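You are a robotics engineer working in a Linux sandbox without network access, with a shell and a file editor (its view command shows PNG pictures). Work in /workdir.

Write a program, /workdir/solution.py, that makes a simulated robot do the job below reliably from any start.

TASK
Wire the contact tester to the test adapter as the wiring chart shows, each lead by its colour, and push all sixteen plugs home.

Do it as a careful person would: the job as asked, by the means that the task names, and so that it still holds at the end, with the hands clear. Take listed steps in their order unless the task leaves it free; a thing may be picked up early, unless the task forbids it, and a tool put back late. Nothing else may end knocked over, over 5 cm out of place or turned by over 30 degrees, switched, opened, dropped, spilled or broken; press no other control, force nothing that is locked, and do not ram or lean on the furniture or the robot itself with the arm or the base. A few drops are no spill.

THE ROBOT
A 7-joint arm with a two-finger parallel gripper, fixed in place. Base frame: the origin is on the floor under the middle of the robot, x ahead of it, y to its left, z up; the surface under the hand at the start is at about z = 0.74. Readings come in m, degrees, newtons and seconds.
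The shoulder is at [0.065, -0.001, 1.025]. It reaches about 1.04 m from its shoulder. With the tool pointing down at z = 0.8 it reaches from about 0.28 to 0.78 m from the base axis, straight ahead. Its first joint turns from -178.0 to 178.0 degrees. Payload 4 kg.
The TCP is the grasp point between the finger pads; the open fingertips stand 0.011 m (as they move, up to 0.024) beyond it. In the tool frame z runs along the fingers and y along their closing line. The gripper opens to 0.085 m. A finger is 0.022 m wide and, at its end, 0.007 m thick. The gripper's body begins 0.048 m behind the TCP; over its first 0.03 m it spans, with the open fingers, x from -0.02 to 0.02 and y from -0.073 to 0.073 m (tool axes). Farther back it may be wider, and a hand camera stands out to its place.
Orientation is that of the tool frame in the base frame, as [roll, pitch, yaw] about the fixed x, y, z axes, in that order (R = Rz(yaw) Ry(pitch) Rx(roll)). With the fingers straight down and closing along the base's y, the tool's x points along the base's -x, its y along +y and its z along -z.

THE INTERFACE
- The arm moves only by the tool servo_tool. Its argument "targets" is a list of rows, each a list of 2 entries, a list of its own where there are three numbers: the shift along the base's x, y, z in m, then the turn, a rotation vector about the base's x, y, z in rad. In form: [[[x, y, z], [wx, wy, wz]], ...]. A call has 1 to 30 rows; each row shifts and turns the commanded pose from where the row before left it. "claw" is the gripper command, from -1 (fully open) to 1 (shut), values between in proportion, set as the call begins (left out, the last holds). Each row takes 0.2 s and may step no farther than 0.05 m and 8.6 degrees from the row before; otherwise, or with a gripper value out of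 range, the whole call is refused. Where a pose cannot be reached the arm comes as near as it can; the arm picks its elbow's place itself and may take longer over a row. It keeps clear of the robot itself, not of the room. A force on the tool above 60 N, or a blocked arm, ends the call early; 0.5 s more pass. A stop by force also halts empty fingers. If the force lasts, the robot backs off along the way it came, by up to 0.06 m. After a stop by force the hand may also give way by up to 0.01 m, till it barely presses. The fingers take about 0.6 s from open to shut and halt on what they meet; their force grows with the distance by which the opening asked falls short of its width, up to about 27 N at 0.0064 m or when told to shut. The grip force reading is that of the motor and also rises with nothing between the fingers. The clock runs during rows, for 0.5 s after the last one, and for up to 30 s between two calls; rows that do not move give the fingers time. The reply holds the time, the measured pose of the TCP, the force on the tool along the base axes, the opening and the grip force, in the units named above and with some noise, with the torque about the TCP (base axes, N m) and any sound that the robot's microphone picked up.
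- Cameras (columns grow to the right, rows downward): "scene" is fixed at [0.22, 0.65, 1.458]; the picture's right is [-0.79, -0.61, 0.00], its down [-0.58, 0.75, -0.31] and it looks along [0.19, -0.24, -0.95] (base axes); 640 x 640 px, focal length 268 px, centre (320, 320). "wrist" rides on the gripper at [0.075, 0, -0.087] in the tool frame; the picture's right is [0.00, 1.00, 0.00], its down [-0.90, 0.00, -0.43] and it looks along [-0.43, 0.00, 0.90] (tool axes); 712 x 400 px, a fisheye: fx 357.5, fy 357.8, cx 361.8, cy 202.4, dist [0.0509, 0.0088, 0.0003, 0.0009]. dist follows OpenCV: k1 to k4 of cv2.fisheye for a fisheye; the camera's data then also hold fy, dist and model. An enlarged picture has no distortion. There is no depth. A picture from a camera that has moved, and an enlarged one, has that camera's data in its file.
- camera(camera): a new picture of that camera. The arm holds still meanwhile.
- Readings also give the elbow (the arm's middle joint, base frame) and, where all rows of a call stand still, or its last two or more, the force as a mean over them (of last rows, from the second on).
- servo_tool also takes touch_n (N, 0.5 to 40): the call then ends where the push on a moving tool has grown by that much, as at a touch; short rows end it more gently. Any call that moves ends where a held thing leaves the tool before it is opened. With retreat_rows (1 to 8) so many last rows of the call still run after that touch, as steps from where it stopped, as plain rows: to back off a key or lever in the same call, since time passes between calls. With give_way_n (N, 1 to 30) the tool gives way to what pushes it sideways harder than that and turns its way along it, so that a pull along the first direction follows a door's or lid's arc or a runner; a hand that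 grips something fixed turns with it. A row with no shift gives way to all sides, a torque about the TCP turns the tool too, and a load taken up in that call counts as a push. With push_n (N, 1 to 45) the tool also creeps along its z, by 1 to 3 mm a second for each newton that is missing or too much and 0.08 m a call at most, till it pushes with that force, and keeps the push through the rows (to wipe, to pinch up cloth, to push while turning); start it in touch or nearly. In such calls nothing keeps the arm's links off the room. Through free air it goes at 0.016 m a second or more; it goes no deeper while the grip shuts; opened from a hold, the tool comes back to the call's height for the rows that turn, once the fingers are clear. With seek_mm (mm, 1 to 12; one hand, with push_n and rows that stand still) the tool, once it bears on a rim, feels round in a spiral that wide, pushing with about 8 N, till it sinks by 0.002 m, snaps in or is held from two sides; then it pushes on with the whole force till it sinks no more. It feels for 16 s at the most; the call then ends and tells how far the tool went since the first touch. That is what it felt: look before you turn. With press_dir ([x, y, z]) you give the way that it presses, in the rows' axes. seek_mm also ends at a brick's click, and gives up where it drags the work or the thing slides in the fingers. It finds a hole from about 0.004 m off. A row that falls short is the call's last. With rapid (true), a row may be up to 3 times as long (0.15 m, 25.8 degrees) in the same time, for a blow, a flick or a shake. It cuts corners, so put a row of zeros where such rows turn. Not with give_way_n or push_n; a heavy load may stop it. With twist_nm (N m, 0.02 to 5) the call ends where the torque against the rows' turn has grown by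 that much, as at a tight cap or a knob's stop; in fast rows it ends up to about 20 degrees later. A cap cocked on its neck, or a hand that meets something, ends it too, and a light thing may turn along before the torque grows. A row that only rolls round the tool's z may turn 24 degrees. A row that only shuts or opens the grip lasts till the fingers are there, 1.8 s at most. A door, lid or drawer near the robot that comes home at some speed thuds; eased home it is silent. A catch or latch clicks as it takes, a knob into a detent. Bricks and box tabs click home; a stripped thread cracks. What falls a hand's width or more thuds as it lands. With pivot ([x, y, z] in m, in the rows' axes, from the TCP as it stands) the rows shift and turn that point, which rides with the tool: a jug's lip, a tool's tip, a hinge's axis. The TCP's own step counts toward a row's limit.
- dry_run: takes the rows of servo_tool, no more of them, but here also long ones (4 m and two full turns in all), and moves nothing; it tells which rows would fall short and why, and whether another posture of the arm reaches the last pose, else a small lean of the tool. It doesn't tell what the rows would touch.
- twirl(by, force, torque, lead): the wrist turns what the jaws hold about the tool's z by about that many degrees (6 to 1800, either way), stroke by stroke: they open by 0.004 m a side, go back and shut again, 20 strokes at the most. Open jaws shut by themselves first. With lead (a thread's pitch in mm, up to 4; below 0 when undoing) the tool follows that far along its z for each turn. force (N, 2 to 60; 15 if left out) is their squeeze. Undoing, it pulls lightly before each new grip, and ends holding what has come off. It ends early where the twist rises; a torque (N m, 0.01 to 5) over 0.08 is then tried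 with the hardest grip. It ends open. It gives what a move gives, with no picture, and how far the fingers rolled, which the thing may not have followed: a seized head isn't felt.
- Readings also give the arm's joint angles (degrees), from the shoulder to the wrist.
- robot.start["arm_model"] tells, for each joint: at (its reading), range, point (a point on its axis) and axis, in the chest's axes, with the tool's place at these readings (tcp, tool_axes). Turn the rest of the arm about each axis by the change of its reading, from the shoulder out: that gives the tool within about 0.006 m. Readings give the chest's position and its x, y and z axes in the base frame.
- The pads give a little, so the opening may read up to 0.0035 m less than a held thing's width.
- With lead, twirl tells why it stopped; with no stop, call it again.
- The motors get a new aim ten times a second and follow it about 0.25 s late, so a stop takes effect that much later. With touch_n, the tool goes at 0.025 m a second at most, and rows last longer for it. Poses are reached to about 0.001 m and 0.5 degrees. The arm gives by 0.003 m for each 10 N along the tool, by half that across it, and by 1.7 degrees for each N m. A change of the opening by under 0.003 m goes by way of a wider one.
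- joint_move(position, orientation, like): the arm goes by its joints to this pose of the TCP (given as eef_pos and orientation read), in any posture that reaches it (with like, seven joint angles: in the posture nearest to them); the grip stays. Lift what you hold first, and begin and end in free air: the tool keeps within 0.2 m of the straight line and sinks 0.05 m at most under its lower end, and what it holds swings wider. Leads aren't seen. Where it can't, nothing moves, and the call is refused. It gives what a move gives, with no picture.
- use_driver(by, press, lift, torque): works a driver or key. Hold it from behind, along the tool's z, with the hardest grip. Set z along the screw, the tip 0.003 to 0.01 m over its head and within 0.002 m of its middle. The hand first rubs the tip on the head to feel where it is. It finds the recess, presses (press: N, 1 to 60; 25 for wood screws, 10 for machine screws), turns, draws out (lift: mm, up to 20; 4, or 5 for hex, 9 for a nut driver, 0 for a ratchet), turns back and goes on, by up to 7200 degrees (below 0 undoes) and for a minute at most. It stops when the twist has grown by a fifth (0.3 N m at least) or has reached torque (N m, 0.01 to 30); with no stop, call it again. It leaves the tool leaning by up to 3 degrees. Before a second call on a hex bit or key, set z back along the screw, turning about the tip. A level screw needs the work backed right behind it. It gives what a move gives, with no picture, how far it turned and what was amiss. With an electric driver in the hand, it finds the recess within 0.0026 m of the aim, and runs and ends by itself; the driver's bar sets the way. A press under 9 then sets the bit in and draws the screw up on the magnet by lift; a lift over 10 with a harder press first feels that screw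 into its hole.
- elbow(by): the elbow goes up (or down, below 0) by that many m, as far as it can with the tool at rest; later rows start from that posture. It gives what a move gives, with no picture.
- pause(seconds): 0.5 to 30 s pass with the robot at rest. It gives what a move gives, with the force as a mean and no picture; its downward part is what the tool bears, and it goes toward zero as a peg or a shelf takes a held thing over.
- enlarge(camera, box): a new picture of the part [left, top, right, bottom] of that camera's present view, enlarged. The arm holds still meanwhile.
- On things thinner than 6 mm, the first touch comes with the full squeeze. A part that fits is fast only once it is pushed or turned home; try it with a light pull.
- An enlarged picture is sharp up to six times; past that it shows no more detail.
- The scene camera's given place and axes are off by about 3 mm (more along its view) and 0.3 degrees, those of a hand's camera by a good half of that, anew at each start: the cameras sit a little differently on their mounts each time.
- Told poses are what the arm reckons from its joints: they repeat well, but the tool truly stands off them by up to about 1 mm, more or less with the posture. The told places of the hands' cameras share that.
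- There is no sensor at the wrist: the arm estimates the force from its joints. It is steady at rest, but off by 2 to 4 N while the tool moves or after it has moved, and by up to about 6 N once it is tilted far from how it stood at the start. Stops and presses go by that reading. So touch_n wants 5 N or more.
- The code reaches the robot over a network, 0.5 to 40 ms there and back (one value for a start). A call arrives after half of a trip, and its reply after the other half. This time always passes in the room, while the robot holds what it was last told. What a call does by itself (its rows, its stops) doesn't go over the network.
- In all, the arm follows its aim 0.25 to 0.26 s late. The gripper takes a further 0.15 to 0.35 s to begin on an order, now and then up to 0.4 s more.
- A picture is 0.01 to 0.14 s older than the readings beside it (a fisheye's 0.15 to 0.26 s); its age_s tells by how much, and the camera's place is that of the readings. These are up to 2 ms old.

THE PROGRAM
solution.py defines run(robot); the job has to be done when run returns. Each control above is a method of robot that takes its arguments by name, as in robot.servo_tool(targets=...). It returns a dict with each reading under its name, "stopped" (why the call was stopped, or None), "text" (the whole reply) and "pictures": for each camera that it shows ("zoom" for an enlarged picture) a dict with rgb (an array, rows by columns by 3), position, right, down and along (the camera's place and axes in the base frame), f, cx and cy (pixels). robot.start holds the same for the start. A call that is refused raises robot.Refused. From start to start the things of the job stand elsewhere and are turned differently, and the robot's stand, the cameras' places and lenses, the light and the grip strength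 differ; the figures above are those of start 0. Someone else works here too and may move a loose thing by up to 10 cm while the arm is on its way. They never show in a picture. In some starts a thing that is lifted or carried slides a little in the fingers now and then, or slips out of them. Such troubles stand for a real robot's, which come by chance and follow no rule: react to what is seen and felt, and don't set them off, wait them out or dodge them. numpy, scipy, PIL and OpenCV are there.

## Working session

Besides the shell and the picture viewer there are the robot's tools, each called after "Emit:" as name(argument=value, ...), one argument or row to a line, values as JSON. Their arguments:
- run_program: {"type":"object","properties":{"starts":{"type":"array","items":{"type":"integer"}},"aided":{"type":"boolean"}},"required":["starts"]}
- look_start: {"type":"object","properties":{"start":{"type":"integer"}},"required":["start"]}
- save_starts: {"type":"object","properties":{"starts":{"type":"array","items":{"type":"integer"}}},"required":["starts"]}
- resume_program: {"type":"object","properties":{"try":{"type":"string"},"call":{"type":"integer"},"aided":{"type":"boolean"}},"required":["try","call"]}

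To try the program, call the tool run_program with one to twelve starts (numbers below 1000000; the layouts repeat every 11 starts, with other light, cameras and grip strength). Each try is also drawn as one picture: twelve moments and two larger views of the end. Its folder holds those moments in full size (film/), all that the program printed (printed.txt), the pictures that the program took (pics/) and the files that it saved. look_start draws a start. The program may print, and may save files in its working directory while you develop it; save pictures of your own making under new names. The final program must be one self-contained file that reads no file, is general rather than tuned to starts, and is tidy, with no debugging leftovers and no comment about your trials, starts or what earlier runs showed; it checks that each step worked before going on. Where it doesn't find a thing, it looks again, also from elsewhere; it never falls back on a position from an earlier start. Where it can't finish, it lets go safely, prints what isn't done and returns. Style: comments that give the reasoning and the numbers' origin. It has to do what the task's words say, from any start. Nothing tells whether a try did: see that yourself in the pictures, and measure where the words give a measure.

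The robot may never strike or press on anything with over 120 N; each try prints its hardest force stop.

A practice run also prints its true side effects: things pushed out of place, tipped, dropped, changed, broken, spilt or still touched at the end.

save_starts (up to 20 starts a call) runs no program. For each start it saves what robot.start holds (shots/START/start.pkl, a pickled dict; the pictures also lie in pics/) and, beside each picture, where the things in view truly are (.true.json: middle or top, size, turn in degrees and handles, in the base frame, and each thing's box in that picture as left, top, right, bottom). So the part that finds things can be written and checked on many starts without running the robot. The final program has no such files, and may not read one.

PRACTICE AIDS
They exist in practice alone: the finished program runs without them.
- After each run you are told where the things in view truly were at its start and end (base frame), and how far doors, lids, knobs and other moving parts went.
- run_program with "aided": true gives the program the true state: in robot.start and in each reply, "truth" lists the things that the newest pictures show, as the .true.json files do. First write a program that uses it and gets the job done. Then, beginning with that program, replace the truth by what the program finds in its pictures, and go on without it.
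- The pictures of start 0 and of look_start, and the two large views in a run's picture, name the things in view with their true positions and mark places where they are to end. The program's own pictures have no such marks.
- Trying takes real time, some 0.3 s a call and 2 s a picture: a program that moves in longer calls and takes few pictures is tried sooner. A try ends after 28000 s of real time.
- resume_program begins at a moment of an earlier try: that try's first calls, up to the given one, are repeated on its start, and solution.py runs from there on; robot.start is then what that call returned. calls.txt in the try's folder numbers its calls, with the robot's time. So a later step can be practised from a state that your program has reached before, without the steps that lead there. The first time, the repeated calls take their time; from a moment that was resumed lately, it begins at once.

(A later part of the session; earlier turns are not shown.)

```bash
cd /workdir && ls -la . src dev runs && wc -l src/*.py && cat src/10_base.py src/15_shapes.py
```

```text
.:
total 96
drwxr-xr-x  8 agent agent  4096 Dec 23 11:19 .
drwxr-xr-x 22 root  root   4096 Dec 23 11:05 ..
drwxr-xr-x  2 agent agent  4096 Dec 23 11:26 dev
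drwxr-xr-x  2 agent agent  4096 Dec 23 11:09 pics
drwxr-xr-x 15 agent agent  4096 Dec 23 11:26 runs
drwxr-xr-x 22 agent agent  4096 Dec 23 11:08 shots
-rw-r--r--  1 agent agent 62128 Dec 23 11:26 solution.py
drwxr-xr-x  2 agent agent  4096 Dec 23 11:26 src
drwxr-xr-x  3 agent agent  4096 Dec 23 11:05 start0

dev:
total 80
drwxr-xr-x 2 agent agent 4096 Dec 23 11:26 .
drwxr-xr-x 8 agent agent 4096 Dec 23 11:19 ..
-rw-r--r-- 1 agent agent  972 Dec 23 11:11 e1.py
-rw-r--r-- 1 agent agent  653 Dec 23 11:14 e2.py
-rw-r--r-- 1 agent agent 1188 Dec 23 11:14 e3.py
-rw-r--r-- 1 agent agent  454 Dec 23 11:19 e4.py
-rw-r--r-- 1 agent agent 1226 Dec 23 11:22 e5.py
-rw-r--r-- 1 agent agent  258 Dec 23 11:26 e6.py
-rw-r--r-- 1 agent agent 1513 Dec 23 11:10 frames.pkl
-rw-r--r-- 1 agent agent 1954 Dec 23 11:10 g1.py
-rw-r--r-- 1 agent agent 1938 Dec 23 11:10 g2.py
-rw-r--r-- 1 agent agent  499 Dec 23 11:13 g3.py
-rw-r--r-- 1 agent agent 1222 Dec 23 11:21 g4.py
-rw-r--r-- 1 agent agent  525 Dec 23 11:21 g5.py
-rw-r--r-- 1 agent agent  583 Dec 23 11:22 g6.py
-rw-r--r-- 1 agent agent 1123 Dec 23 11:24 g7.py
-rw-r--r-- 1 agent agent 1210 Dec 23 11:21 lib.py
-rw-r--r-- 1 agent agent 3355 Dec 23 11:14 lib0.py
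-rwxr-xr-x 1 agent agent  270 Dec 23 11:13 show.sh
-rw-r--r-- 1 agent agent 2110 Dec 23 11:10 u.py

runs:
total 60
drwxr-xr-x 15 agent agent 4096 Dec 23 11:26 .
drwxr-xr-x  8 agent agent 4096 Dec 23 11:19 ..
drwxr-xr-x  4 agent agent 4096 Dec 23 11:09 002_start5
drwxr-xr-x  4 agent agent 4096 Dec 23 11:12 003_start9
drwxr-xr-x  4 agent agent 4096 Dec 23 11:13 004_start9
drwxr-xr-x  4 agent agent 4096 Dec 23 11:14 005_start9
drwxr-xr-x  4 agent agent 4096 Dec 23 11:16 006_start9
drwxr-xr-x  4 agent agent 4096 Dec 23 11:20 007_start0
drwxr-xr-x  4 agent agent 4096 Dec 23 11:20 007_start16
drwxr-xr-x  4 agent agent 4096 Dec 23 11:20 007_start3
drwxr-xr-x  4 agent agent 4096 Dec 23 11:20 007_start6
drwxr-xr-x  4 agent agent 4096 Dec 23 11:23 008_start2
drwxr-xr-x  4 agent agent 4096 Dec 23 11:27 009_start0
drwxr-xr-x  4 agent agent 4096 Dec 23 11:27 009_start17
drwxr-xr-x  4 agent agent 4096 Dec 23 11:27 009_start3

src:
total 88
drwxr-xr-x 2 agent agent  4096 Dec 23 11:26 .
drwxr-xr-x 8 agent agent  4096 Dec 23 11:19 ..
-rw-r--r-- 1 agent agent  4975 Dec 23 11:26 10_base.py
-rw-r--r-- 1 agent agent  4206 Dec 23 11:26 15_shapes.py
-rw-r--r-- 1 agent agent 10202 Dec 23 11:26 20_arm.py
-rw-r--r-- 1 agent agent  4353 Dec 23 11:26 25_see.py
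-rw-r--r-- 1 agent agent  6712 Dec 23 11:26 30_bench.py
-rw-r--r-- 1 agent agent 10634 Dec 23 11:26 40_plugs.py
-rw-r--r-- 1 agent agent 19211 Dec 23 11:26 50_work.py
-rw-r--r-- 1 agent agent  1577 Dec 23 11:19 90_dev.py
  132 src/10_base.py
   80 src/15_shapes.py
  207 src/20_arm.py
   90 src/25_see.py
  122 src/30_bench.py
  196 src/40_plugs.py
  350 src/50_work.py
   35 src/90_dev.py
 1212 total
import itertools

import cv2
import numpy as np
from scipy import ndimage
from scipy.optimize import least_squares, linear_sum_assignment
from scipy.spatial.transform import Rotation

# ---------------------------------------------------------------------------
# The equipment. Lengths are in m, measured by triangulation in enlarged
# pictures. Bench frame: the origin is on the mat under socket 1, x runs along
# the socket rows toward the adapter, y toward the chart, z up.
# ---------------------------------------------------------------------------
EX, EY, UP = np.eye(3)
PANEL_Z = 0.050                     # top of both boxes
RING_R = 0.009                      # coloured ring round a socket
SOCKETS = {name: np.array([0.042 * (i % 4) + 0.200 * (i // 8), -0.066 * (i % 8 // 4), PANEL_Z])
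           for i, name in enumerate("12345678ABCDEFGH")}
PANEL_MIDDLE = np.mean(list(SOCKETS.values()), axis=0)
# The paints, as RGB in neutral light; the tester's rings show them in this order.
PAINTS = {"red": (200, 45, 45), "blue": (45, 85, 200), "yellow": (220, 190, 45),
          "green": (45, 150, 75), "white": (220, 222, 228), "black": (42, 42, 46),
          "orange": (230, 115, 45), "purple": (110, 55, 170)}


class Trouble(Exception):
    """A step didn't work; the caller may look again and repeat it."""


def unit(v):
    v = np.asarray(v, float)
    return v / (np.linalg.norm(v, axis=-1, keepdims=True) + 1e-12)


def norm(v):
    return np.linalg.norm(v, axis=-1)


def dot(a, b):
    return np.sum(a * b, axis=-1)


def turn(vector):
    """Rotation matrix of a rotation vector."""
    return Rotation.from_rotvec(vector).as_matrix()


def turn_of(matrix):
    """Rotation vector of a rotation matrix."""
    return Rotation.from_matrix(matrix).as_rotvec()


def level(heading):
    """Level unit vector with this heading (degrees from x toward y)."""
    a = np.radians(heading)
    return np.stack([np.cos(a), np.sin(a), np.zeros_like(a)], axis=-1)


def heading_of(v):
    return np.degrees(np.arctan2(v[..., 1], v[..., 0]))


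def wrap(degrees):
    return (degrees + 180) % 360 - 180


def tool_axes(heading, dip):
    """Tool axes (as columns) for fingers that point `dip` degrees below the level
    direction `heading` and close level. Below a dip of 90 the camera is on top."""
    h, d = level(heading), np.radians(dip)[..., None]
    x, z = h * np.sin(d) + UP * np.cos(d), h * np.cos(d) - UP * np.sin(d)
    return np.stack([x, np.cross(z, x), z], axis=-1)


def grid(*axes):
    """Every combination of the given values, one flat array for each axis."""
    return [a.ravel() for a in np.meshgrid(*axes, indexing="ij")]


def sample(image, px):
    """Bilinear values of an image at pixel places (pixel centres lie at +0.5)."""
    flat = (px.reshape(-1, 2) - 0.5).astype(np.float32)
    count = len(flat)
    flat = np.pad(flat, ((0, -count % 1024), (0, 0))).reshape(-1, 1024, 2)  # remap limits a side
    out = cv2.remap(image, flat, None, cv2.INTER_LINEAR, borderMode=cv2.BORDER_CONSTANT)
    return out.reshape((-1,) + image.shape[2:])[:count].reshape(px.shape[:-1] + image.shape[2:])


def blur(image, sigma):
    return cv2.GaussianBlur(image.astype(np.float32), (0, 0), sigma)


class View:
    """A picture without distortion, and its camera (axes: right, down, along as columns)."""

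    def __init__(self, picture, place, axes):
        self.rgb, self.f = picture["rgb"], picture["f"]
        self.centre = np.array([picture["cx"], picture["cy"]])
        self.place, self.axes = place, axes
        self.tool = None        # a wrist view's tool pose (place, axes) ...
        self.opening = None     # ... and finger opening
        self.known, self.neutral, self.paints = None, None, {}      # kept by paint_map

    def pixel(self, points):
        q = (points - self.place) @ self.axes
        return self.centre + self.f * q[..., :2] / np.maximum(q[..., 2:], 1e-3)

    def ray(self, px):
        q = (np.asarray(px, float) - self.centre) / self.f
        return unit(np.concatenate([q, np.ones_like(q[..., :1])], axis=-1) @ self.axes.T)

    def at_height(self, px, z):
        ray = self.ray(px)
        return self.place + ray * ((z - self.place[2]) / ray[..., 2])[..., None]

    def inside(self, points, border=2):
        px = self.pixel(points)
        return np.all((px > border) & (px < np.array(self.rgb.shape[1::-1]) - border), axis=-1)

    def plan(self, xs, ys, z, image=None):
        """The picture (or a map of its size) laid on the level plane at height z."""
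        x, y = np.meshgrid(xs, ys)
        points = np.stack([x, y, np.full_like(x, z)], axis=-1)
        return sample(self.rgb if image is None else image, self.pixel(points))


def told_pose(picture):
    """A camera's place and axes in the base frame, as the robot tells them."""
    axes = np.column_stack([picture[k] for k in ("right", "down", "along")])
    return np.array(picture["position"], float), Rotation.from_matrix(axes).as_matrix()


# ---------------------------------------------------------------------------
# Shapes, for keeping clear. A box is (x0, y0, z0, x1, y1, z1).
# ---------------------------------------------------------------------------
BODY_HALF, BODY_SIDE, BODY_ROUND = 0.015, 0.0065, 0.0028    # a plug's 30 x 13 x 13 mm body
PIN_END, TAIL_END = 0.033, -0.027   # along its axis, from the middle of the body
MAT = (-0.42, -0.20, -0.05, 0.75, 0.31, 0.0)
TESTER = (-0.027, -0.124, 0.0, 0.153, 0.096, PANEL_Z)
ADAPTER = (0.173, -0.124, 0.0, 0.353, 0.096, PANEL_Z)
FURNITURE = np.array([MAT, TESTER, ADAPTER,
                      (0.193, 0.030, 0.0, 0.333, 0.090, 0.070),     # the adapter's contact block
                      (-1.50, -0.25, -0.05, -0.44, 0.31, 0.10),     # the next bench and its trays
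                      (-1.50, 0.29, -1.0, 1.50, 1.00, 2.0),         # wall behind, with its sill
                      (0.75, -2.00, -1.0, 1.50, 1.00, 2.0)])        # wall on the right
CHART_CORNER = np.array([-0.052, 0.115, 0.0])   # lower left
CHART_WIDTH, CHART_HEIGHT = 0.425, 0.31
CHART_UP = unit([0, 0.165, 0.26])
CORNERS = np.array(list(itertools.product((0, 3), (1, 4), (2, 5))))


def fingertip(opening):
    """How far the fingertips stand beyond the TCP: they swing on 57 mm links."""
    return 0.024 - 0.057 + np.sqrt(0.057 ** 2 - (opening / 2 - 0.006) ** 2)


def finger_boxes(opening):
    """Pad, its backing and the linkage of both fingers, in the tool frame."""
    y, z = opening / 2, fingertip(opening)
    one = np.array([(-0.011, y, z - 0.038, 0.011, y + 0.007, z),
                    (-0.0075, y + 0.007, z - 0.038, 0.0075, y + 0.017, z - 0.009),
                    (-0.014, y, z - 0.058, 0.014, y + 0.030, z - 0.038),
                    (-0.020, y * 0.6 + 0.002, -0.06, 0.020, 0.064 + y * 0.25, z - 0.058)])
    return np.vstack([one, one[:, [0, 4, 2, 3, 1, 5]] * [1, -1, 1, 1, -1, 1]])


def hand_boxes(opening):
    return np.vstack([finger_boxes(opening),
                      [(-0.030, -0.070, -0.090, 0.030, 0.070, -0.060),      # knuckles
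                       (-0.040, -0.040, -0.310, 0.040, 0.040, -0.090),      # body and wrist
                       (0.065, -0.014, -0.118, 0.097, 0.014, -0.087),       # camera
                       (-0.053, -0.016, -0.123, -0.030, 0.016, -0.084),     # block opposite it
                       (0.040, -0.046, -0.165, 0.082, 0.046, -0.140)]])     # the wrist's own module


def box_distance(points, boxes):
    """Distance from points to the nearest of some boxes; below 0 inside."""
    nearest = np.inf
    for box in np.atleast_2d(boxes).astype(np.float32):
        x, y, z = (np.maximum(box[i] - points[..., i], points[..., i] - box[i + 3]) for i in range(3))
        outside = np.sqrt(sum(np.maximum(d, 0) ** 2 for d in (x, y, z)))
        nearest = np.minimum(nearest, outside + np.minimum(np.maximum(np.maximum(x, y), z), 0))
    return nearest


def room_at(points):
    """Distance from points to the fixed things. The chart may be loose, so it gets 1 cm more."""
    q = points - CHART_CORNER
    chart = np.maximum(q @ np.cross(EX, CHART_UP), abs(q[..., 0] - CHART_WIDTH / 2) - CHART_WIDTH / 2)
    return np.minimum(box_distance(points, FURNITURE), chart - 0.01)


def clearance(p, R, opening):
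    """Room between the hand and the fixed things, for tool poses. The pads may come close;
    parts farther back are given a margin that grows to 2 cm."""
    points = np.vstack([np.column_stack(grid(*[
        np.linspace(box[i], box[i + 3], 2 + int((box[i + 3] - box[i]) / 0.036)) for i in range(3)]))
        for box in hand_boxes(opening)])
    margin = np.clip(-0.1 * points[:, 2], 0, 0.02)
    placed = p[..., None, :] + points @ np.swapaxes(R, -1, -2)
    return np.min(room_at(placed.astype(np.float32)) - margin, axis=-1)


def crowding(p, R, boxes, points):
    """How many of the points lie in or within 1 mm of tool-frame boxes, for each tool pose."""
    counts = np.zeros(len(p))
    for i in range(0, len(p) if len(points) else 0, 200):
        local = ((points - p[i:i + 200, None]) @ R[i:i + 200]).astype(np.float32)
        counts[i:i + 200] = np.sum(box_distance(local, boxes) < 0.001, axis=1)
    return counts
```

```bash
cd /workdir && cat src/20_arm.py src/25_see.py
```

```text
# ---------------------------------------------------------------------------
# The arm, commanded in the bench frame
# ---------------------------------------------------------------------------
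FULL_OPENING = 0.085
ROW_SHIFT, ROW_TURN = 0.045, 8.0    # just under the limits of a servo row


class Arm:
    def __init__(self, robot):
        self.robot = robot
        self.origin, self.frame = np.zeros(3), np.eye(3)    # the bench, in the base frame
        self.take(robot.start)
        # Rows count from the commanded pose, so that is kept beside the measured one.
        self.aim_base = self.pose_base
        self.lens = robot.start["pictures"]["wrist"]
        place, axes = told_pose(self.lens)
        p, R = self.pose_base
        self.told_mount = R.T @ (place - p), R.T @ axes     # wrist camera in the tool frame
        self.mount = self.told_mount
        model = robot.start["arm_model"]
        joints = np.array(model["point"]) + robot.start["chest position"]
        self.shoulder_base = np.array([*joints[0, :2], joints[1, 2]])
        self.upper = norm(joints[3] - joints[1])
        self.fore = norm(joints[5] - joints[3])
        self.hand = norm(np.array(model["tcp"]) - model["point"][5])

    def take(self, reply):
        self.reply = reply
        self.pose_base = (np.array(reply["eef_pos"], float),
                          Rotation.from_euler("xyz", reply["orientation"], degrees=True).as_matrix())
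        self.opening = reply["gripper_width"]
        self.joints = np.array(reply["joint angles"], float)

    def to_bench(self, p, R):
        return (p - self.origin) @ self.frame, self.frame.T @ R

    def to_base(self, p, R):
        return self.origin + self.frame @ p, self.frame @ R

    @property
    def pose(self):
        return self.to_bench(*self.pose_base)

    @property
    def aim(self):
        return self.to_bench(*self.aim_base)

    @property
    def shoulder(self):
        return (self.shoulder_base - self.origin) @ self.frame

    @property
    def force(self):
        return np.array(self.reply.get("mean force", self.reply["contact_force"])) @ self.frame

    # ----- reach -----

    def posture(self, p, R):
        """For tool poses: the distance from shoulder to wrist, and the seven joint angles
        (degrees) with the elbow straight up and the wrist bent forward."""
        x, z = R[..., 0], R[..., 2]
        line = p - self.hand * z - self.shoulder
        reach, line = norm(line), unit(line)
        side = unit(np.cross(UP, line))
        lift, bend = (np.arccos(np.clip((reach ** 2 + a ** 2 - b ** 2) / (2 * reach * a), -1, 1))
                      for a, b in [(self.upper, self.fore), (self.fore, self.upper)])
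        fore = line * np.cos(bend)[..., None] - np.cross(line, side) * np.sin(bend)[..., None]
        hinge = unit(np.cross(fore, z))
        return reach, np.degrees([
            np.radians(heading_of(line @ self.frame.T)), np.arccos(line[..., 2]) - lift,
            0 * reach, lift + bend,
            np.arctan2(dot(np.cross(hinge, side), fore), dot(side, hinge)),
            np.arccos(np.clip(dot(fore, z), -1, 1)),
            np.arctan2(dot(x, hinge), dot(x, np.cross(z, hinge)))])

    def ease(self, p, R):
        """How far tool poses stay inside the arm's range: below 0 is out of it, 1 is ample.
        A nearly straight wrist counts as out, because joints 5 and 7 whirl round there."""
        reach, (*_, j5, j6, j7) = self.posture(p, R)
        return np.minimum.reduce([(self.upper + self.fore - 0.012 - reach) / 0.05,
                                  (reach - 0.27) / 0.05,    # the elbow's stop is at 0.245
                                  (112 - j6) / 15, (j6 - 15) / 15, (150 - abs(j5)) / 25,
                                  (160 - abs(j7)) / 25, np.ones_like(reach)])

    def lean_and_roll(self, p, R):
        """Splits an orientation into its lean from straight down (a rotation vector) and its
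        heading, the latter unwrapped round the arm's own direction as joint 7 demands."""
        axis = np.cross(-UP, R[:, 2])
        lean = unit(axis) * np.arctan2(norm(axis), -R[2, 2])
        outward = 90 + wrap(heading_of(p - self.hand * R[:, 2] - self.shoulder) - 90)
        expected = outward + self.posture(p, R)[1][6]
        return lean, expected + wrap(heading_of(turn(-lean) @ R[:, 0]) - expected)

    def path(self, stations, point=(0, 0, 0), step=ROW_SHIFT, start=None):
        """Poses, a row apart, through the stations. `point` (tool frame) moves in straight
        lines, and the tool rolls the way round that spares joint 7 its stop."""
        poses = [start or self.aim]
        for p1, R1 in stations:
            p0, R0 = poses[-1]
            (lean0, roll0), (lean1, roll1) = self.lean_and_roll(p0, R0), self.lean_and_roll(p1, R1)
            if norm(turn_of(R1 @ R0.T)) < 0.2:
                roll1 = roll0 + wrap(roll1 - roll0)
            angle = np.hypot(np.degrees(norm(lean1 - lean0)), roll1 - roll0)
            for count in itertools.count(max(1, int(max(norm(p1 - p0) / step, angle / ROW_TURN)))):
                t = np.linspace(0, 1, count + 1)[:, None]
                Rs = turn(lean0 + t * (lean1 - lean0)) @ tool_axes(
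                    roll0 + t[:, 0] * (roll1 - roll0), np.full(count + 1, 90.0))
                ps = (1 - t) * (p0 + R0 @ point) + t * (p1 + R1 @ point) - Rs @ point
                turns = np.degrees(norm(turn_of(Rs[1:] @ Rs[:-1].transpose(0, 2, 1))))
                if norm(np.diff(ps, axis=0)).max() <= step * 1.05 and turns.max() <= ROW_TURN * 1.05:
                    break
            poses += list(zip(ps[1:], Rs[1:]))
        return poses[1:]

    def rows(self, poses):
        poses = [self.aim_base] + [self.to_base(*pose) for pose in poses]
        return [[(p1 - p0).tolist(), turn_of(R1 @ R0.T).tolist()]
                for (p0, R0), (p1, R1) in zip(poses, poses[1:])]

    def can_follow(self, poses):
        """Asks the robot itself whether it would reach all these poses."""
        keep = np.unique(np.linspace(len(poses) - 1, 0, 30).round().astype(int))
        try:
            return "would fall short" not in self.robot.dry_run(
                targets=self.rows([poses[i] for i in keep]))
        except self.robot.Refused:
            return False

    # ----- moving -----

    def follow(self, poses, opening=None, rest=0, **options):
        """Runs through the poses and `rest` still rows. Returns why it stopped early, or None."""
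        poses = list(poses) + [poses[-1] if len(poses) else self.aim] * rest
        if opening is not None:
            options["claw"] = float(np.clip(1 - 2 * opening / FULL_OPENING, -1, 1))
        self.heard = ""
        for first in range(0, len(poses), 30):
            part, before = poses[first:first + 30], self.aim
            self.take(self.robot.servo_tool(targets=self.rows(part), **options))
            self.heard += str(self.reply.get("heard", ""))
            if self.reply["stopped"]:
                self.aim_base = self.pose_base
                return self.reply["stopped"]
            self.aim_base = self.to_base(*part[-1])
        return None

    def travel(self, stations, point=(0, 0, 0), step=ROW_SHIFT, rest=1, **options):
        """Goes through free air. The arm lets its elbow sag sideways as the hand turns, so long
        ways go in stretches with the elbow raised again after each."""
        poses = self.path(stations, point, step)
        stretches = np.array_split(np.arange(len(poses)), -(-len(poses) // 14))
        for stretch in stretches:
            stopped = self.follow([poses[i] for i in stretch],
                                  rest=rest if stretch is stretches[-1] else 0, **options)
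            (p, R), (aim_p, aim_R) = self.pose, self.aim
            if stopped or norm(p - aim_p) > 0.006 or norm(turn_of(R @ aim_R.T)) > 0.06:
                log("SHORT", p, aim_p, self.joints, self.force, self.reply["text"][:300])  #D
                self.aim_base = self.pose_base
                raise Trouble(f"the arm didn't get there ({stopped or 'it fell short'})")
            if abs(self.joints[2]) > 30 and p[2] > 0.06:
                self.take(self.robot.elbow(by=0.3))

    def unload(self):
        """Brings the commanded pose back to the measured one, so that the arm stops pressing."""
        self.follow([self.pose])

    def move(self, p, R=None, step=ROW_SHIFT, **options):
        station = np.asarray(p, float), self.aim[1] if R is None else R
        return self.follow(self.path([station], step=step), **options)

    def grip(self, opening):
        self.follow([], opening=opening, rest=1)

    # ----- looking -----

    def wrist_view(self, picture):
        """Places a wrist picture by the calibrated mount instead of the told one."""
        place, axes = told_pose(picture)
        R = axes @ self.told_mount[1].T
        p, R = self.to_bench(place - R @ self.told_mount[0], R)
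        view = View(picture, p + R @ self.mount[0], R @ self.mount[1])
        view.tool, view.opening = (p, R), self.opening
        return view

    def snap(self, target, size):
        """An enlarged wrist picture, `size` fisheye pixels wide, round a point."""
        p, R = self.pose
        q = ((target - p) @ R - self.mount[0]) @ self.mount[1]
        angle = np.arctan2(norm(q[:2]), q[2])
        px = unit(q[:2]) * self.lens["f"] * angle * (1 + self.lens["dist"][0] * angle ** 2)
        px += self.lens["cx"], self.lens["cy"]
        limit = np.array(self.lens["rgb"].shape[1::-1]) - size
        left, top = np.clip(px - size / 2, 0, limit).astype(int).tolist()
        reply = self.robot.enlarge(camera="wrist", box=[left, top, left + size, top + size])
        return reply["pictures"]["zoom"]

    def look(self, target, size=400):
        return self.wrist_view(self.snap(target, size))

    def viewpoint(self, target, distance, R, above=0.0):
        """The tool pose with axes R whose camera sees `target` from that distance, `above`
        degrees over the middle of its picture (the fingers fill the lower part)."""
        a = np.radians(above)
        sight = self.mount[1] @ [0, -np.sin(a), np.cos(a)]
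        return target - R @ (self.mount[0] + distance * sight), R


# ---------------------------------------------------------------------------
# Fitting by edges and by colours
# ---------------------------------------------------------------------------
def climb(score, x, steps, halvings):
    """Pattern search for a maximum. `score` takes an array with a parameter set in each row."""
    moves = np.array(list(itertools.product((0, -1, 1), repeat=len(x))))
    moves = moves[np.count_nonzero(moves, axis=1) <= 3] * np.asarray(steps)
    for _ in range(halvings + 1):
        for _ in range(12):
            values = score(x + moves)
            x = x + moves[values.argmax()]
            if values.argmax() == 0:
                break
        moves = moves / 2
    return x, values.max()


def edge_map(view, sigma):
    """Colour gradients, scaled so that a step by a tenth of the brightness gives about 1."""
    gy, gx = np.gradient(blur(np.log(view.rgb + 25.0), sigma), axis=(0, 1))
    gain = np.float32(25 * np.hypot(sigma, 1))
    return gx * gain, gy * gain


def edge_support(view, edges, points, normals):
    """0 to 1 for each point: is there an edge across this (unit) normal in the picture?"""
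    px = view.pixel(points)
    n = unit(view.pixel(points + 0.0005 * normals) - px).astype(np.float32)
    gx, gy = sample(edges[0], px), sample(edges[1], px)
    across = norm(gx * n[..., :1] + gy * n[..., 1:])
    along = norm(gy * n[..., :1] - gx * n[..., 1:])
    strength = np.maximum(across - along, 0)
    return strength / (strength + 2)


def ramp(x, zero, one):
    return np.clip((x - zero) / (one - zero), 0, 1)


def in_sight(view):
    """1 where a wrist picture shows the room, 0 where the fingers are in the way."""
    mask = np.ones(view.rgb.shape[:2], np.float32)
    p, R = view.tool
    for box in finger_boxes(view.opening):
        px = view.pixel(p + box[CORNERS] @ R.T)
        cv2.fillConvexPoly(mask, cv2.convexHull(px.astype(np.int32)), 0)
    return cv2.erode(mask, np.ones((7, 7)))


def balanced(view):
    """The picture in neutral light, judged by the bench's large surfaces of known colour."""
    surfaces = [((-0.40, -0.06), (-0.18, 0.28), 0, (107, 150, 154)),
                ((0.39, 0.72), (-0.18, 0.28), 0, (107, 150, 154)),
                ((-0.06, 0.39), (-0.19, -0.15), 0, (107, 150, 154)),
                ((-0.02, 0.145), (-0.11, 0.03), PANEL_Z, (218, 213, 199)),
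                ((0.18, 0.345), (-0.11, 0.02), PANEL_Z, (160, 163, 177))]
    gains, weights = [np.zeros(3)], [1e-9]
    for xs, ys, z, colour in surfaces:
        points = np.column_stack(grid(np.arange(*xs, 0.004), np.arange(*ys, 0.004), [z]))
        px = view.pixel(points)
        px = px[sample(view.known, px) > 0.99]
        if len(px) > 10:
            gains.append(np.log(colour / (np.median(sample(view.rgb, px), axis=0) + 0.5)))
            weights.append(float(len(px)) ** 2)
    return blur(view.rgb, 0.8) * np.exp(np.average(gains, 0, weights)).astype(np.float32)


def paint_map(view, colour):
    """0 to 1 for each pixel: is it of this lead's colour? The plugs' sheen adds white, which
    leaves the hue as it is, so hue decides; white and black are the greyless extremes."""
    if not view.paints:
        view.known = in_sight(view)
        view.neutral = balanced(view)
    if colour not in view.paints:
        hue, saturation, value = cv2.split(cv2.cvtColor(view.neutral, cv2.COLOR_RGB2HSV))
        red, _, blue = cv2.split(blur(view.neutral, 1) + 1)
        if colour == "white":       # the tester is cream: 9 % less blue than red
            fit = ramp(value, 160, 185) * ramp(saturation, 0.2, 0.13) * ramp(blue / red, 0.935, 0.965)
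        elif colour == "black":     # shadows on the mat are dark too, but stay teal
            fit = np.maximum(ramp(value, 125, 100) * ramp(blue / red, 1.3, 1.2), ramp(value, 60, 45))
        else:
            low, high, pale = {"red": (-22, 10, 0.35), "orange": (12, 35, 0.45),
                               "yellow": (38, 68, 0.45), "green": (105, 162, 0.28),
                               "blue": (208, 242, 0.33), "purple": (250, 300, 0.28)}[colour]
            off = abs(wrap(hue - (low + high) / 2)) - (high - low) / 2
            fit = ramp(off, 2, -2) * ramp(saturation, pale - 0.06, pale + 0.06) * ramp(value, 35, 55)
        view.paints[colour] = (fit * view.known).astype(np.float32)
    return view.paints[colour]
```

```bash
cd /workdir && cat src/30_bench.py src/40_plugs.py
```

```text
# ---------------------------------------------------------------------------
# Finding the bench and calibrating the wrist camera on its sockets
# ---------------------------------------------------------------------------
MAT_HEIGHT = 0.74       # "about", says the job; the calibration refines it


def find_panel(picture):
    """The bench's origin and frame, to about 1 cm, from the pattern of the sixteen rings in
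    a scene picture."""
    cell, half = 0.003, 66      # a ring is 6 cells wide; the pattern fits in 132 cells

    def spots(rgb):
        light = np.log(rgb.astype(np.float32) + 15)
        return np.clip(blur(light, 1) - blur(light, 3.5), -0.25, 0.25)

    xs, ys = np.arange(-0.4, 1.1, cell), np.arange(-1.0, 1.0, cell)     # the arm's reach
    seen = spots(View(picture, *told_pose(picture)).plan(xs, ys, MAT_HEIGHT + PANEL_Z))

    def match(heading):
        frame = turn(np.radians(heading) * UP)
        pattern = np.full((2 * half, 2 * half, 3), (190, 190, 180), np.uint8)
        for socket, paint in zip(SOCKETS.values(), list(PAINTS.values()) + [(80, 80, 78)] * 8):
            at = ((frame @ (socket - PANEL_MIDDLE))[:2] / cell + half) * 16
            cv2.circle(pattern, at.astype(int).tolist(), int(RING_R / cell * 16), paint, -1,
                       cv2.LINE_AA, 4)
        _, score, _, (i, j) = cv2.minMaxLoc(cv2.matchTemplate(seen, spots(pattern), cv2.TM_CCORR))
        middle = np.array([xs[i + half], ys[j + half], MAT_HEIGHT + PANEL_Z])
        return score, heading, middle - frame @ PANEL_MIDDLE, frame

    rough = max(match(heading) for heading in range(-180, 180, 3))[1]
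    return max(match(rough + d) for d in np.arange(-2, 2.1, 0.5))[2:]


def find_ring(view, near, search):
    """The pixel of the socket whose ring lies within `search` of a point, or None."""
    cell = 0.00025
    offsets = np.arange(-round((search + 0.012) / cell), round((search + 0.012) / cell) + 1) * cell
    if not view.inside(near + level(np.arange(0, 360, 45.0)) * (search + 0.012)).all():
        return None
    patch = blur(np.log(view.plan(near[0] + offsets, near[1] + offsets, near[2]) + 20.0), 1)
    gy, gx = np.gradient(patch, axis=(0, 1))
    # Edge directions as doubled angles, so that light-to-dark and dark-to-light count alike.
    edges = np.sum((gx + 1j * gy) ** 2, axis=2)
    edges /= abs(edges) + 0.03 ** 2
    around = np.add.outer(1j * np.arange(-47, 48), np.arange(-47, 48)) * cell
    weight = np.exp(-((abs(around) - RING_R) / 0.0005) ** 2)
    circle = weight / weight.sum() * np.exp(2j * np.angle(around))
    fit = cv2.matchTemplate(*[np.dstack([a.real, a.imag]).astype(np.float32)
                              for a in (edges, circle)], cv2.TM_CCORR)
    if fit.max() < 0.55:        # under about three quarters of the rim are in sight
        return None
    j, i = ndimage.center_of_mass(np.maximum(fit - 0.8 * fit.max(), 0))
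    return view.pixel(near + [offsets[47] + i * cell, offsets[47] + j * cell, 0])


def camera_by_fingers(pictures, mount):
    """The camera's place in the tool frame, from the grey flanks of the wide open finger pads.
    They lie at x = 11 mm, from 1.6 to 6.5 mm behind the gripping faces, and are 37.5 mm long."""
    tip, face = fingertip(FULL_OPENING), 0.04265
    marks = [((0.011, side * (face + y), tip - z), EY) for side in (-1, 1)
             for y in (0.0016, 0.0065) for z in np.linspace(0.008, 0.035, 6)]
    marks += [((0.011, side * (face + y), tip - z), UP) for side in (-1, 1)
              for y in np.linspace(0.0022, 0.006, 4) for z in (0.0047, 0.0375)]
    points, normals = np.array(marks).transpose(1, 0, 2)
    views = [View(picture, *mount) for picture in pictures]

    def scorer(sigma):
        maps = [edge_map(view, sigma) for view in views]
        # An edge's normal in the picture is square to the edge and to the line of sight.
        across = unit(np.cross(np.cross(normals, EX), points - mount[0]))
        return lambda x: np.mean([edge_support(view, edges, points - x[:, None], across).mean(axis=1)
                                  for view, edges in zip(views, maps)], axis=0)

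    tries = np.column_stack(grid(*[np.arange(-0.006, 0.0061, 0.0005)] * 3))
    shift, value = climb(scorer(1.0), tries[scorer(2.0)(tries).argmax()], [0.0003] * 3, 3)
    log("fingers", mount[0], mount[0] + shift, value)  #D
    return mount[0] + shift


def adjust(arm, sightings):
    """Fits the bench's pose and the camera's aim to sightings (picture, socket, pixel). Each
    picture may be off a little by itself, as the arm is. Returns the median error in pixels."""
    origin, frame = arm.origin, arm.frame
    pictures = {id(picture): picture for picture, _, _ in sightings}

    def errors(x):
        arm.origin, arm.frame = origin + x[:3], turn(x[3] * UP) @ frame
        arm.mount = arm.mount[0], turn(x[4:7]) @ arm.told_mount[1]
        views = {key: arm.wrist_view(picture) for key, picture in pictures.items()}
        offsets = dict(zip(pictures, x[7:].reshape(-1, 3)))
        misses = [views[id(picture)].pixel(socket + offsets[id(picture)]) - px
                  for picture, socket, px in sightings]
        # Weighed against a pixel: 0.2 degrees of the told aim, 0.7 mm of the told place.
        return np.concatenate([*misses, x[4:7] / 0.0035, x[7:] / 0.0007])

    best = least_squares(errors, np.zeros(7 + 3 * len(pictures)), x_scale=0.001, loss="soft_l1").x
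    log("   offs", (best[4:] * 1000).round(1))  #D
    return np.median(norm(errors(best)[:2 * len(sightings)].reshape(-1, 2)))


def calibrate(arm, scene):
    """Sets the arm's bench frame and camera mount from views of the sockets."""
    arm.origin, arm.frame = find_panel(scene)
    sightings, pictures = [], []
    for heading, dip in [(140, 75), (90, 72), (40, 75)]:
        arm.travel([arm.viewpoint(PANEL_MIDDLE, 0.32, tool_axes(heading, dip), above=6)],
                   opening=FULL_OPENING, rest=2)
        pictures.append(arm.snap(PANEL_MIDDLE, 400))
        view = arm.wrist_view(pictures[-1])
        search = 0.005 if sightings else 0.018
        found = [(pictures[-1], socket, find_ring(view, socket, search)) for socket in SOCKETS.values()]
        sightings += [sighting for sighting in found if sighting[2] is not None]
        if len(sightings) < 8:
            raise Trouble("the sockets aren't where the scene camera suggested")
        adjust(arm, sightings)
    arm.mount = camera_by_fingers(pictures, arm.mount), arm.mount[1]
    error = adjust(arm, sightings)
    log("calib", len(sightings), error, arm.origin, heading_of(arm.frame[:, 0]), arm.shoulder)  #D
    if len(sightings) < 24 or error > 1.5:
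        raise Trouble("the wrist camera's views of the sockets don't agree")


# ---------------------------------------------------------------------------
# Plugs in pictures
# ---------------------------------------------------------------------------
class Plug:
    """The middle of a plug's body, and the unit vector toward its pin."""

    def __init__(self, centre, axis, score=0.0):
        self.centre, self.axis, self.score = centre, axis, score

    def at(self, s):
        return self.centre + s * self.axis

    def in_tool(self, p, R):
        return Plug((self.centre - p) @ R, self.axis @ R)

    def distance(self, points):
        q = points - self.centre
        return norm(q - np.clip(q @ self.axis, TAIL_END, PIN_END)[..., None] * self.axis)

    def __repr__(self): return "Plug(%s h%.0f up%.0f s%.2f)" % ((self.centre * 1000).round(1), heading_of(self.axis), np.degrees(np.arcsin(self.axis[2])), self.score)  #D


def probes(along, across):
    return np.array([(*s, side * w, side * d) for s in along for w, d in across for side in (-1, 1)])


# Where a plug's outline must (True) and mustn't show its colour. A place is given along the
# axis and across it, each as (multiple of the body's apparent half size, metres added).
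OUTLINE = [(True, probes([(-0.6, 0), (-0.2, 0), (0.2, 0), (0.6, 0)], [(1, -0.0012), (0.3, 0)])),
           (False, probes([(-0.6, 0), (-0.2, 0), (0.2, 0), (0.6, 0)], [(1, 0.0014)])),
           (True, probes([(1, -0.0015), (-1, 0.002)], [(0.5, 0)])),
           (False, probes([(1, 0.0015), (1, 0.004)], [(0, 0.0034)])),       # beside the pin
           (True, probes([(0, -0.021), (0, -0.024)], [(0, 0.002)])),        # the tail
           (False, probes([(-1, -0.003), (-1, -0.007)], [(0, 0.006)])),
           (True, probes([(0, -0.029), (0, -0.032), (0, -0.036)], [(0, 0)]))]   # the wire


def plug_scorer(views, colour):
    """A function of centres and axes that tells how well (0 to 1) the views show such a plug."""
    maps = [np.dstack([blur(paint_map(view, colour), 0.0006 * view.f / view.place[2]), view.known])
            for view in views]
    table = np.vstack([places for _, places in OUTLINE])
    cuts = np.cumsum([0] + [len(places) for _, places in OUTLINE[:-1]])
    wanted = np.array([present for present, _ in OUTLINE])

    def score(centres, axes, least_views=2):
        total, count = 0.0, 0.0
        side = unit(np.cross(UP + 1e-3 * EX, axes))     # plugs come to rest on a flat
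        for view, image in zip(views, maps):
            sight = unit(centres - view.place)
            across = np.cross(axes, sight)
            sine, across = np.maximum(norm(across), 0.3), unit(across)
            width = BODY_ROUND + (BODY_SIDE - BODY_ROUND) * (
                abs(dot(across, side)) + abs(dot(across, np.cross(axes, side))))
            length = BODY_HALF - BODY_ROUND + (
                BODY_ROUND + (width - BODY_ROUND) * abs(dot(axes, sight))) / sine
            s = table[:, 0] * length[:, None] + table[:, 1]
            w = table[:, 2] * width[:, None] + table[:, 3]
            points = centres[:, None] + s[..., None] * axes[:, None] + w[..., None] * across[:, None]
            seen = sample(image, view.pixel(points))
            sums = np.add.reduceat(seen, cuts, axis=1)
            share = np.minimum((sums[..., 0] + 0.05) / (sums[..., 1] + 0.1), 1)
            fit = np.prod(0.1 + 0.9 * np.where(wanted, share, 1 - share), axis=1) ** 0.5
            weight = ramp(seen[..., 1].mean(axis=1), 0.7, 0.9)
            total, count = total + weight * np.log(fit), count + weight
        return np.exp(total / (count + 1e-6)) * ramp(count, least_views - 1, least_views)

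    return score


def refine_plug(score, plug, reach=0.002):
    """The best pose near a guess."""
    side = unit(np.cross(UP + 1e-3 * EX, plug.axis))
    swings = np.array([side, np.cross(plug.axis, side)])
    x, value = climb(lambda x: score(x[:, :3], unit(plug.axis + x[:, 3:] @ swings)),
                     np.append(plug.centre, [0, 0]), [reach, reach, 2 * reach, 0.1, 0.2], 3)
    return Plug(x[:3], unit(plug.axis + x[3:] @ swings), value)


def find_plugs(views, colour):
    """The loose plugs of a colour that two or more views show, in any pose, the best first."""
    score, found = plug_scorer(views, colour), []
    view = views[0]
    mask = cv2.morphologyEx((paint_map(view, colour) > 0.5).astype(np.uint8), cv2.MORPH_CLOSE,
                            np.ones((3, 3)))
    depth = cv2.distanceTransform(mask, cv2.DIST_L2, 5)
    scale = view.f * abs(view.axes[2, 2]) / view.place[2]   # pixels per metre on the mat
    # A plug is a patch too thick for a wire and too thin for a box or the chart.
    thick = (depth > 0.0033 * scale) & (ndimage.maximum_filter(depth, int(0.016 * scale)) < 0.012 * scale)
    peaks = blur(depth * thick, 0.005 * scale)
    rows, columns = np.nonzero(thick & (peaks == ndimage.maximum_filter(peaks, int(0.012 * scale))))
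    heading, rise = grid(np.arange(0, 360, 12.0), np.radians([-80, -60, -40, -20, 0, 20, 45]))
    axes = level(heading) * np.cos(rise)[:, None] + UP * np.sin(rise)[:, None]
    solid = [blur(paint_map(v, colour), 0.003 * scale) + 0.6 * (1 - v.known) for v in views[1:]]
    for i in np.argsort(-peaks[rows, columns])[:25]:
        line = view.at_height(np.array([columns[i], rows[i]]) + 0.5, np.arange(-0.3, 0.12, 0.003))
        agree = np.mean([sample(image, v.pixel(line)) for v, image in zip(views[1:], solid)], axis=0)
        agree *= room_at(line) > -0.009
        tops = np.nonzero((agree == ndimage.maximum_filter(agree, 9)) & (agree > 0.55))[0]
        for centre in line[tops[np.argsort(-agree[tops])[:2]]]:
            centres = np.vstack([centre + s * axes for s in (-0.006, -0.002, 0.002, 0.006)])
            values = score(centres, np.tile(axes, (4, 1)))
            if values.max() > 0.15:
                best = values.argmax()
                found.append(refine_plug(score, Plug(centres[best], axes[best % len(axes)])))
    plugs = []
    for plug in sorted(found, key=lambda plug: -plug.score):
        if plug.score > 0.4 and all(norm(plug.centre - other.centre) > 0.012 for other in plugs):
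            plugs.append(plug)
    return plugs


class Clutter:
    """Points of the wires and of the plugs that lie on the mat. Only what all views show in the
    same place counts, which leaves out wires in the air."""

    def __init__(self, views):
        xs, ys = np.arange(MAT[0], MAT[3], 0.0015), np.arange(MAT[1], MAT[4], 0.0015)
        leads = [np.max([paint_map(view, colour) for colour in PAINTS], axis=0) for view in views]

        def lying(z, grow):
            known = np.array([view.plan(xs, ys, z, view.known) > 0.99 for view in views])
            lead = np.array([cv2.dilate(view.plan(xs, ys, z, image), np.ones((grow, grow))) > 0.5
                             for view, image in zip(views, leads)])
            return (np.all(lead | ~known, axis=0) & known.any(axis=0)).astype(np.uint8)

        def points(mask, z):
            j, i = np.nonzero(mask[::2, ::2])
            found = np.column_stack([xs[2 * i], ys[2 * j], np.full(len(i), z)])
            return found[room_at(found + 0.01 * UP) > 0.002]

        disc = cv2.getStructuringElement(cv2.MORPH_ELLIPSE, (7, 7))
        self.wires = points(lying(0.002, 2), 0.003)
        bodies = cv2.morphologyEx(lying(BODY_SIDE, 1), cv2.MORPH_OPEN, disc)
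        self.plugs = points(bodies, 2 * BODY_SIDE - 0.001)

    def around(self, plug):
        """Wire points and plug points, without those of this plug and of its wire's start."""
        stub = Plug(plug.at(-0.03), plug.axis)
        return [points[(plug.distance(points) > 0.0105) & (stub.distance(points) > 0.007)]
                for points in (self.wires, self.plugs)]


def held_outline():
    """The outline of a held plug as the wrist camera sees it between the fingers, as points on
    spheres: (along the axis, across, toward the camera, radius, bearing from the pin, weight)."""
    end, side, r = BODY_HALF - BODY_ROUND, BODY_SIDE - BODY_ROUND, BODY_ROUND
    half = [(PIN_END - 0.0013, 0, 0, 0.0013, b, 3) for b in (8, 25, 45)]
    half += [(s, 0, 0, 0.002, 90, 0.5) for s in (0.023, 0.026, 0.029)]
    half += [(end, y, side, r, 0, 3) for y in (0.0008, 0.0028, 0.0036)]
    half += [(end, side, side, r, b, 1.5) for b in (20, 45)]
    half += [(s, side, side, r, 90, 0.5) for s in (-0.011, -0.004, 0.003, 0.01)]
    half += [(-end, side, -side, r, b, 2) for b in (125, 140, 150)]
    half += [(s, 0, 0, np.interp(s, (TAIL_END, -BODY_HALF), (0.0027, 0.0047)), 100, 1.5)
             for s in (-0.022, -0.024, -0.026)]
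    half += [(TAIL_END, 0.0027 * np.sin(a), -0.0027 * np.cos(a), 0, 150, 2) for a in (0.85, 1.0)]
    half = np.array(half)
    return np.vstack([half, half * [1, -1, 1, 1, -1, 1]]).T


def measure_held(view, guess, play):
    """The pose of the held plug in the tool frame. The pads leave it three freedoms: two
    shifts and a swivel. The apparent lengths of pin and body and the body's place fix them.
    `play` scales how far from the guess it is sought."""
    p, R = view.tool
    eye = (view.place - p) @ R
    s, y, h, radius, bearing, weight = (row[:, None] for row in held_outline())
    away = unit((guess.centre - eye) * [1, 0, 1])
    start = guess.centre * [1, 0, 1]

    def pose(x):
        pitch = np.arctan2(guess.axis[0], guess.axis[2]) + x[:, 2:3]
        centre = start + x[:, :1] * np.cross(EY, away) + x[:, 1:2] * away + x[:, 3:] * EY
        return centre, np.sin(pitch) * EX + np.cos(pitch) * UP

    def score(x, edges):
        centre, axis = (a[:, None] for a in pose(x))
        spheres = centre + s * axis + y * EY + h * np.cross(EY, axis)
        sight = unit(spheres - eye)
        ahead = unit(np.cross(EY, sight))
        normals = np.cos(np.radians(bearing)) * ahead + np.sin(np.radians(bearing)) * np.cross(sight, ahead)
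        support = edge_support(view, edges, p + (spheres + radius * normals) @ R.T, normals @ R.T)
        return support @ weight[:, 0] / weight.sum()

    mm = 0.001 * view.f / norm(guess.centre - eye)
    coarse, fine = edge_map(view, 0.35 * mm), edge_map(view, 0.12 * mm)
    tries = np.column_stack(grid(*[np.arange(-round(n * play), round(n * play) + 1) * step for n, step
                                   in [(10, 0.0005), (2, 0.002), (4, 0.04)]], [0]))
    results = []
    for x in tries[np.argsort(-score(tries, coarse))[:8]]:
        x, _ = climb(lambda x: score(x, coarse), x, [0.0002, 0.001, 0.02, 0.0002], 0)
        results.append(climb(lambda x: score(x, fine), x, [0.0001, 0.0008, 0.016, 0.0001], 2))
    x, value = max(results, key=lambda result: result[1])
    return Plug(*(a[0] for a in pose(x[None])), value)
```

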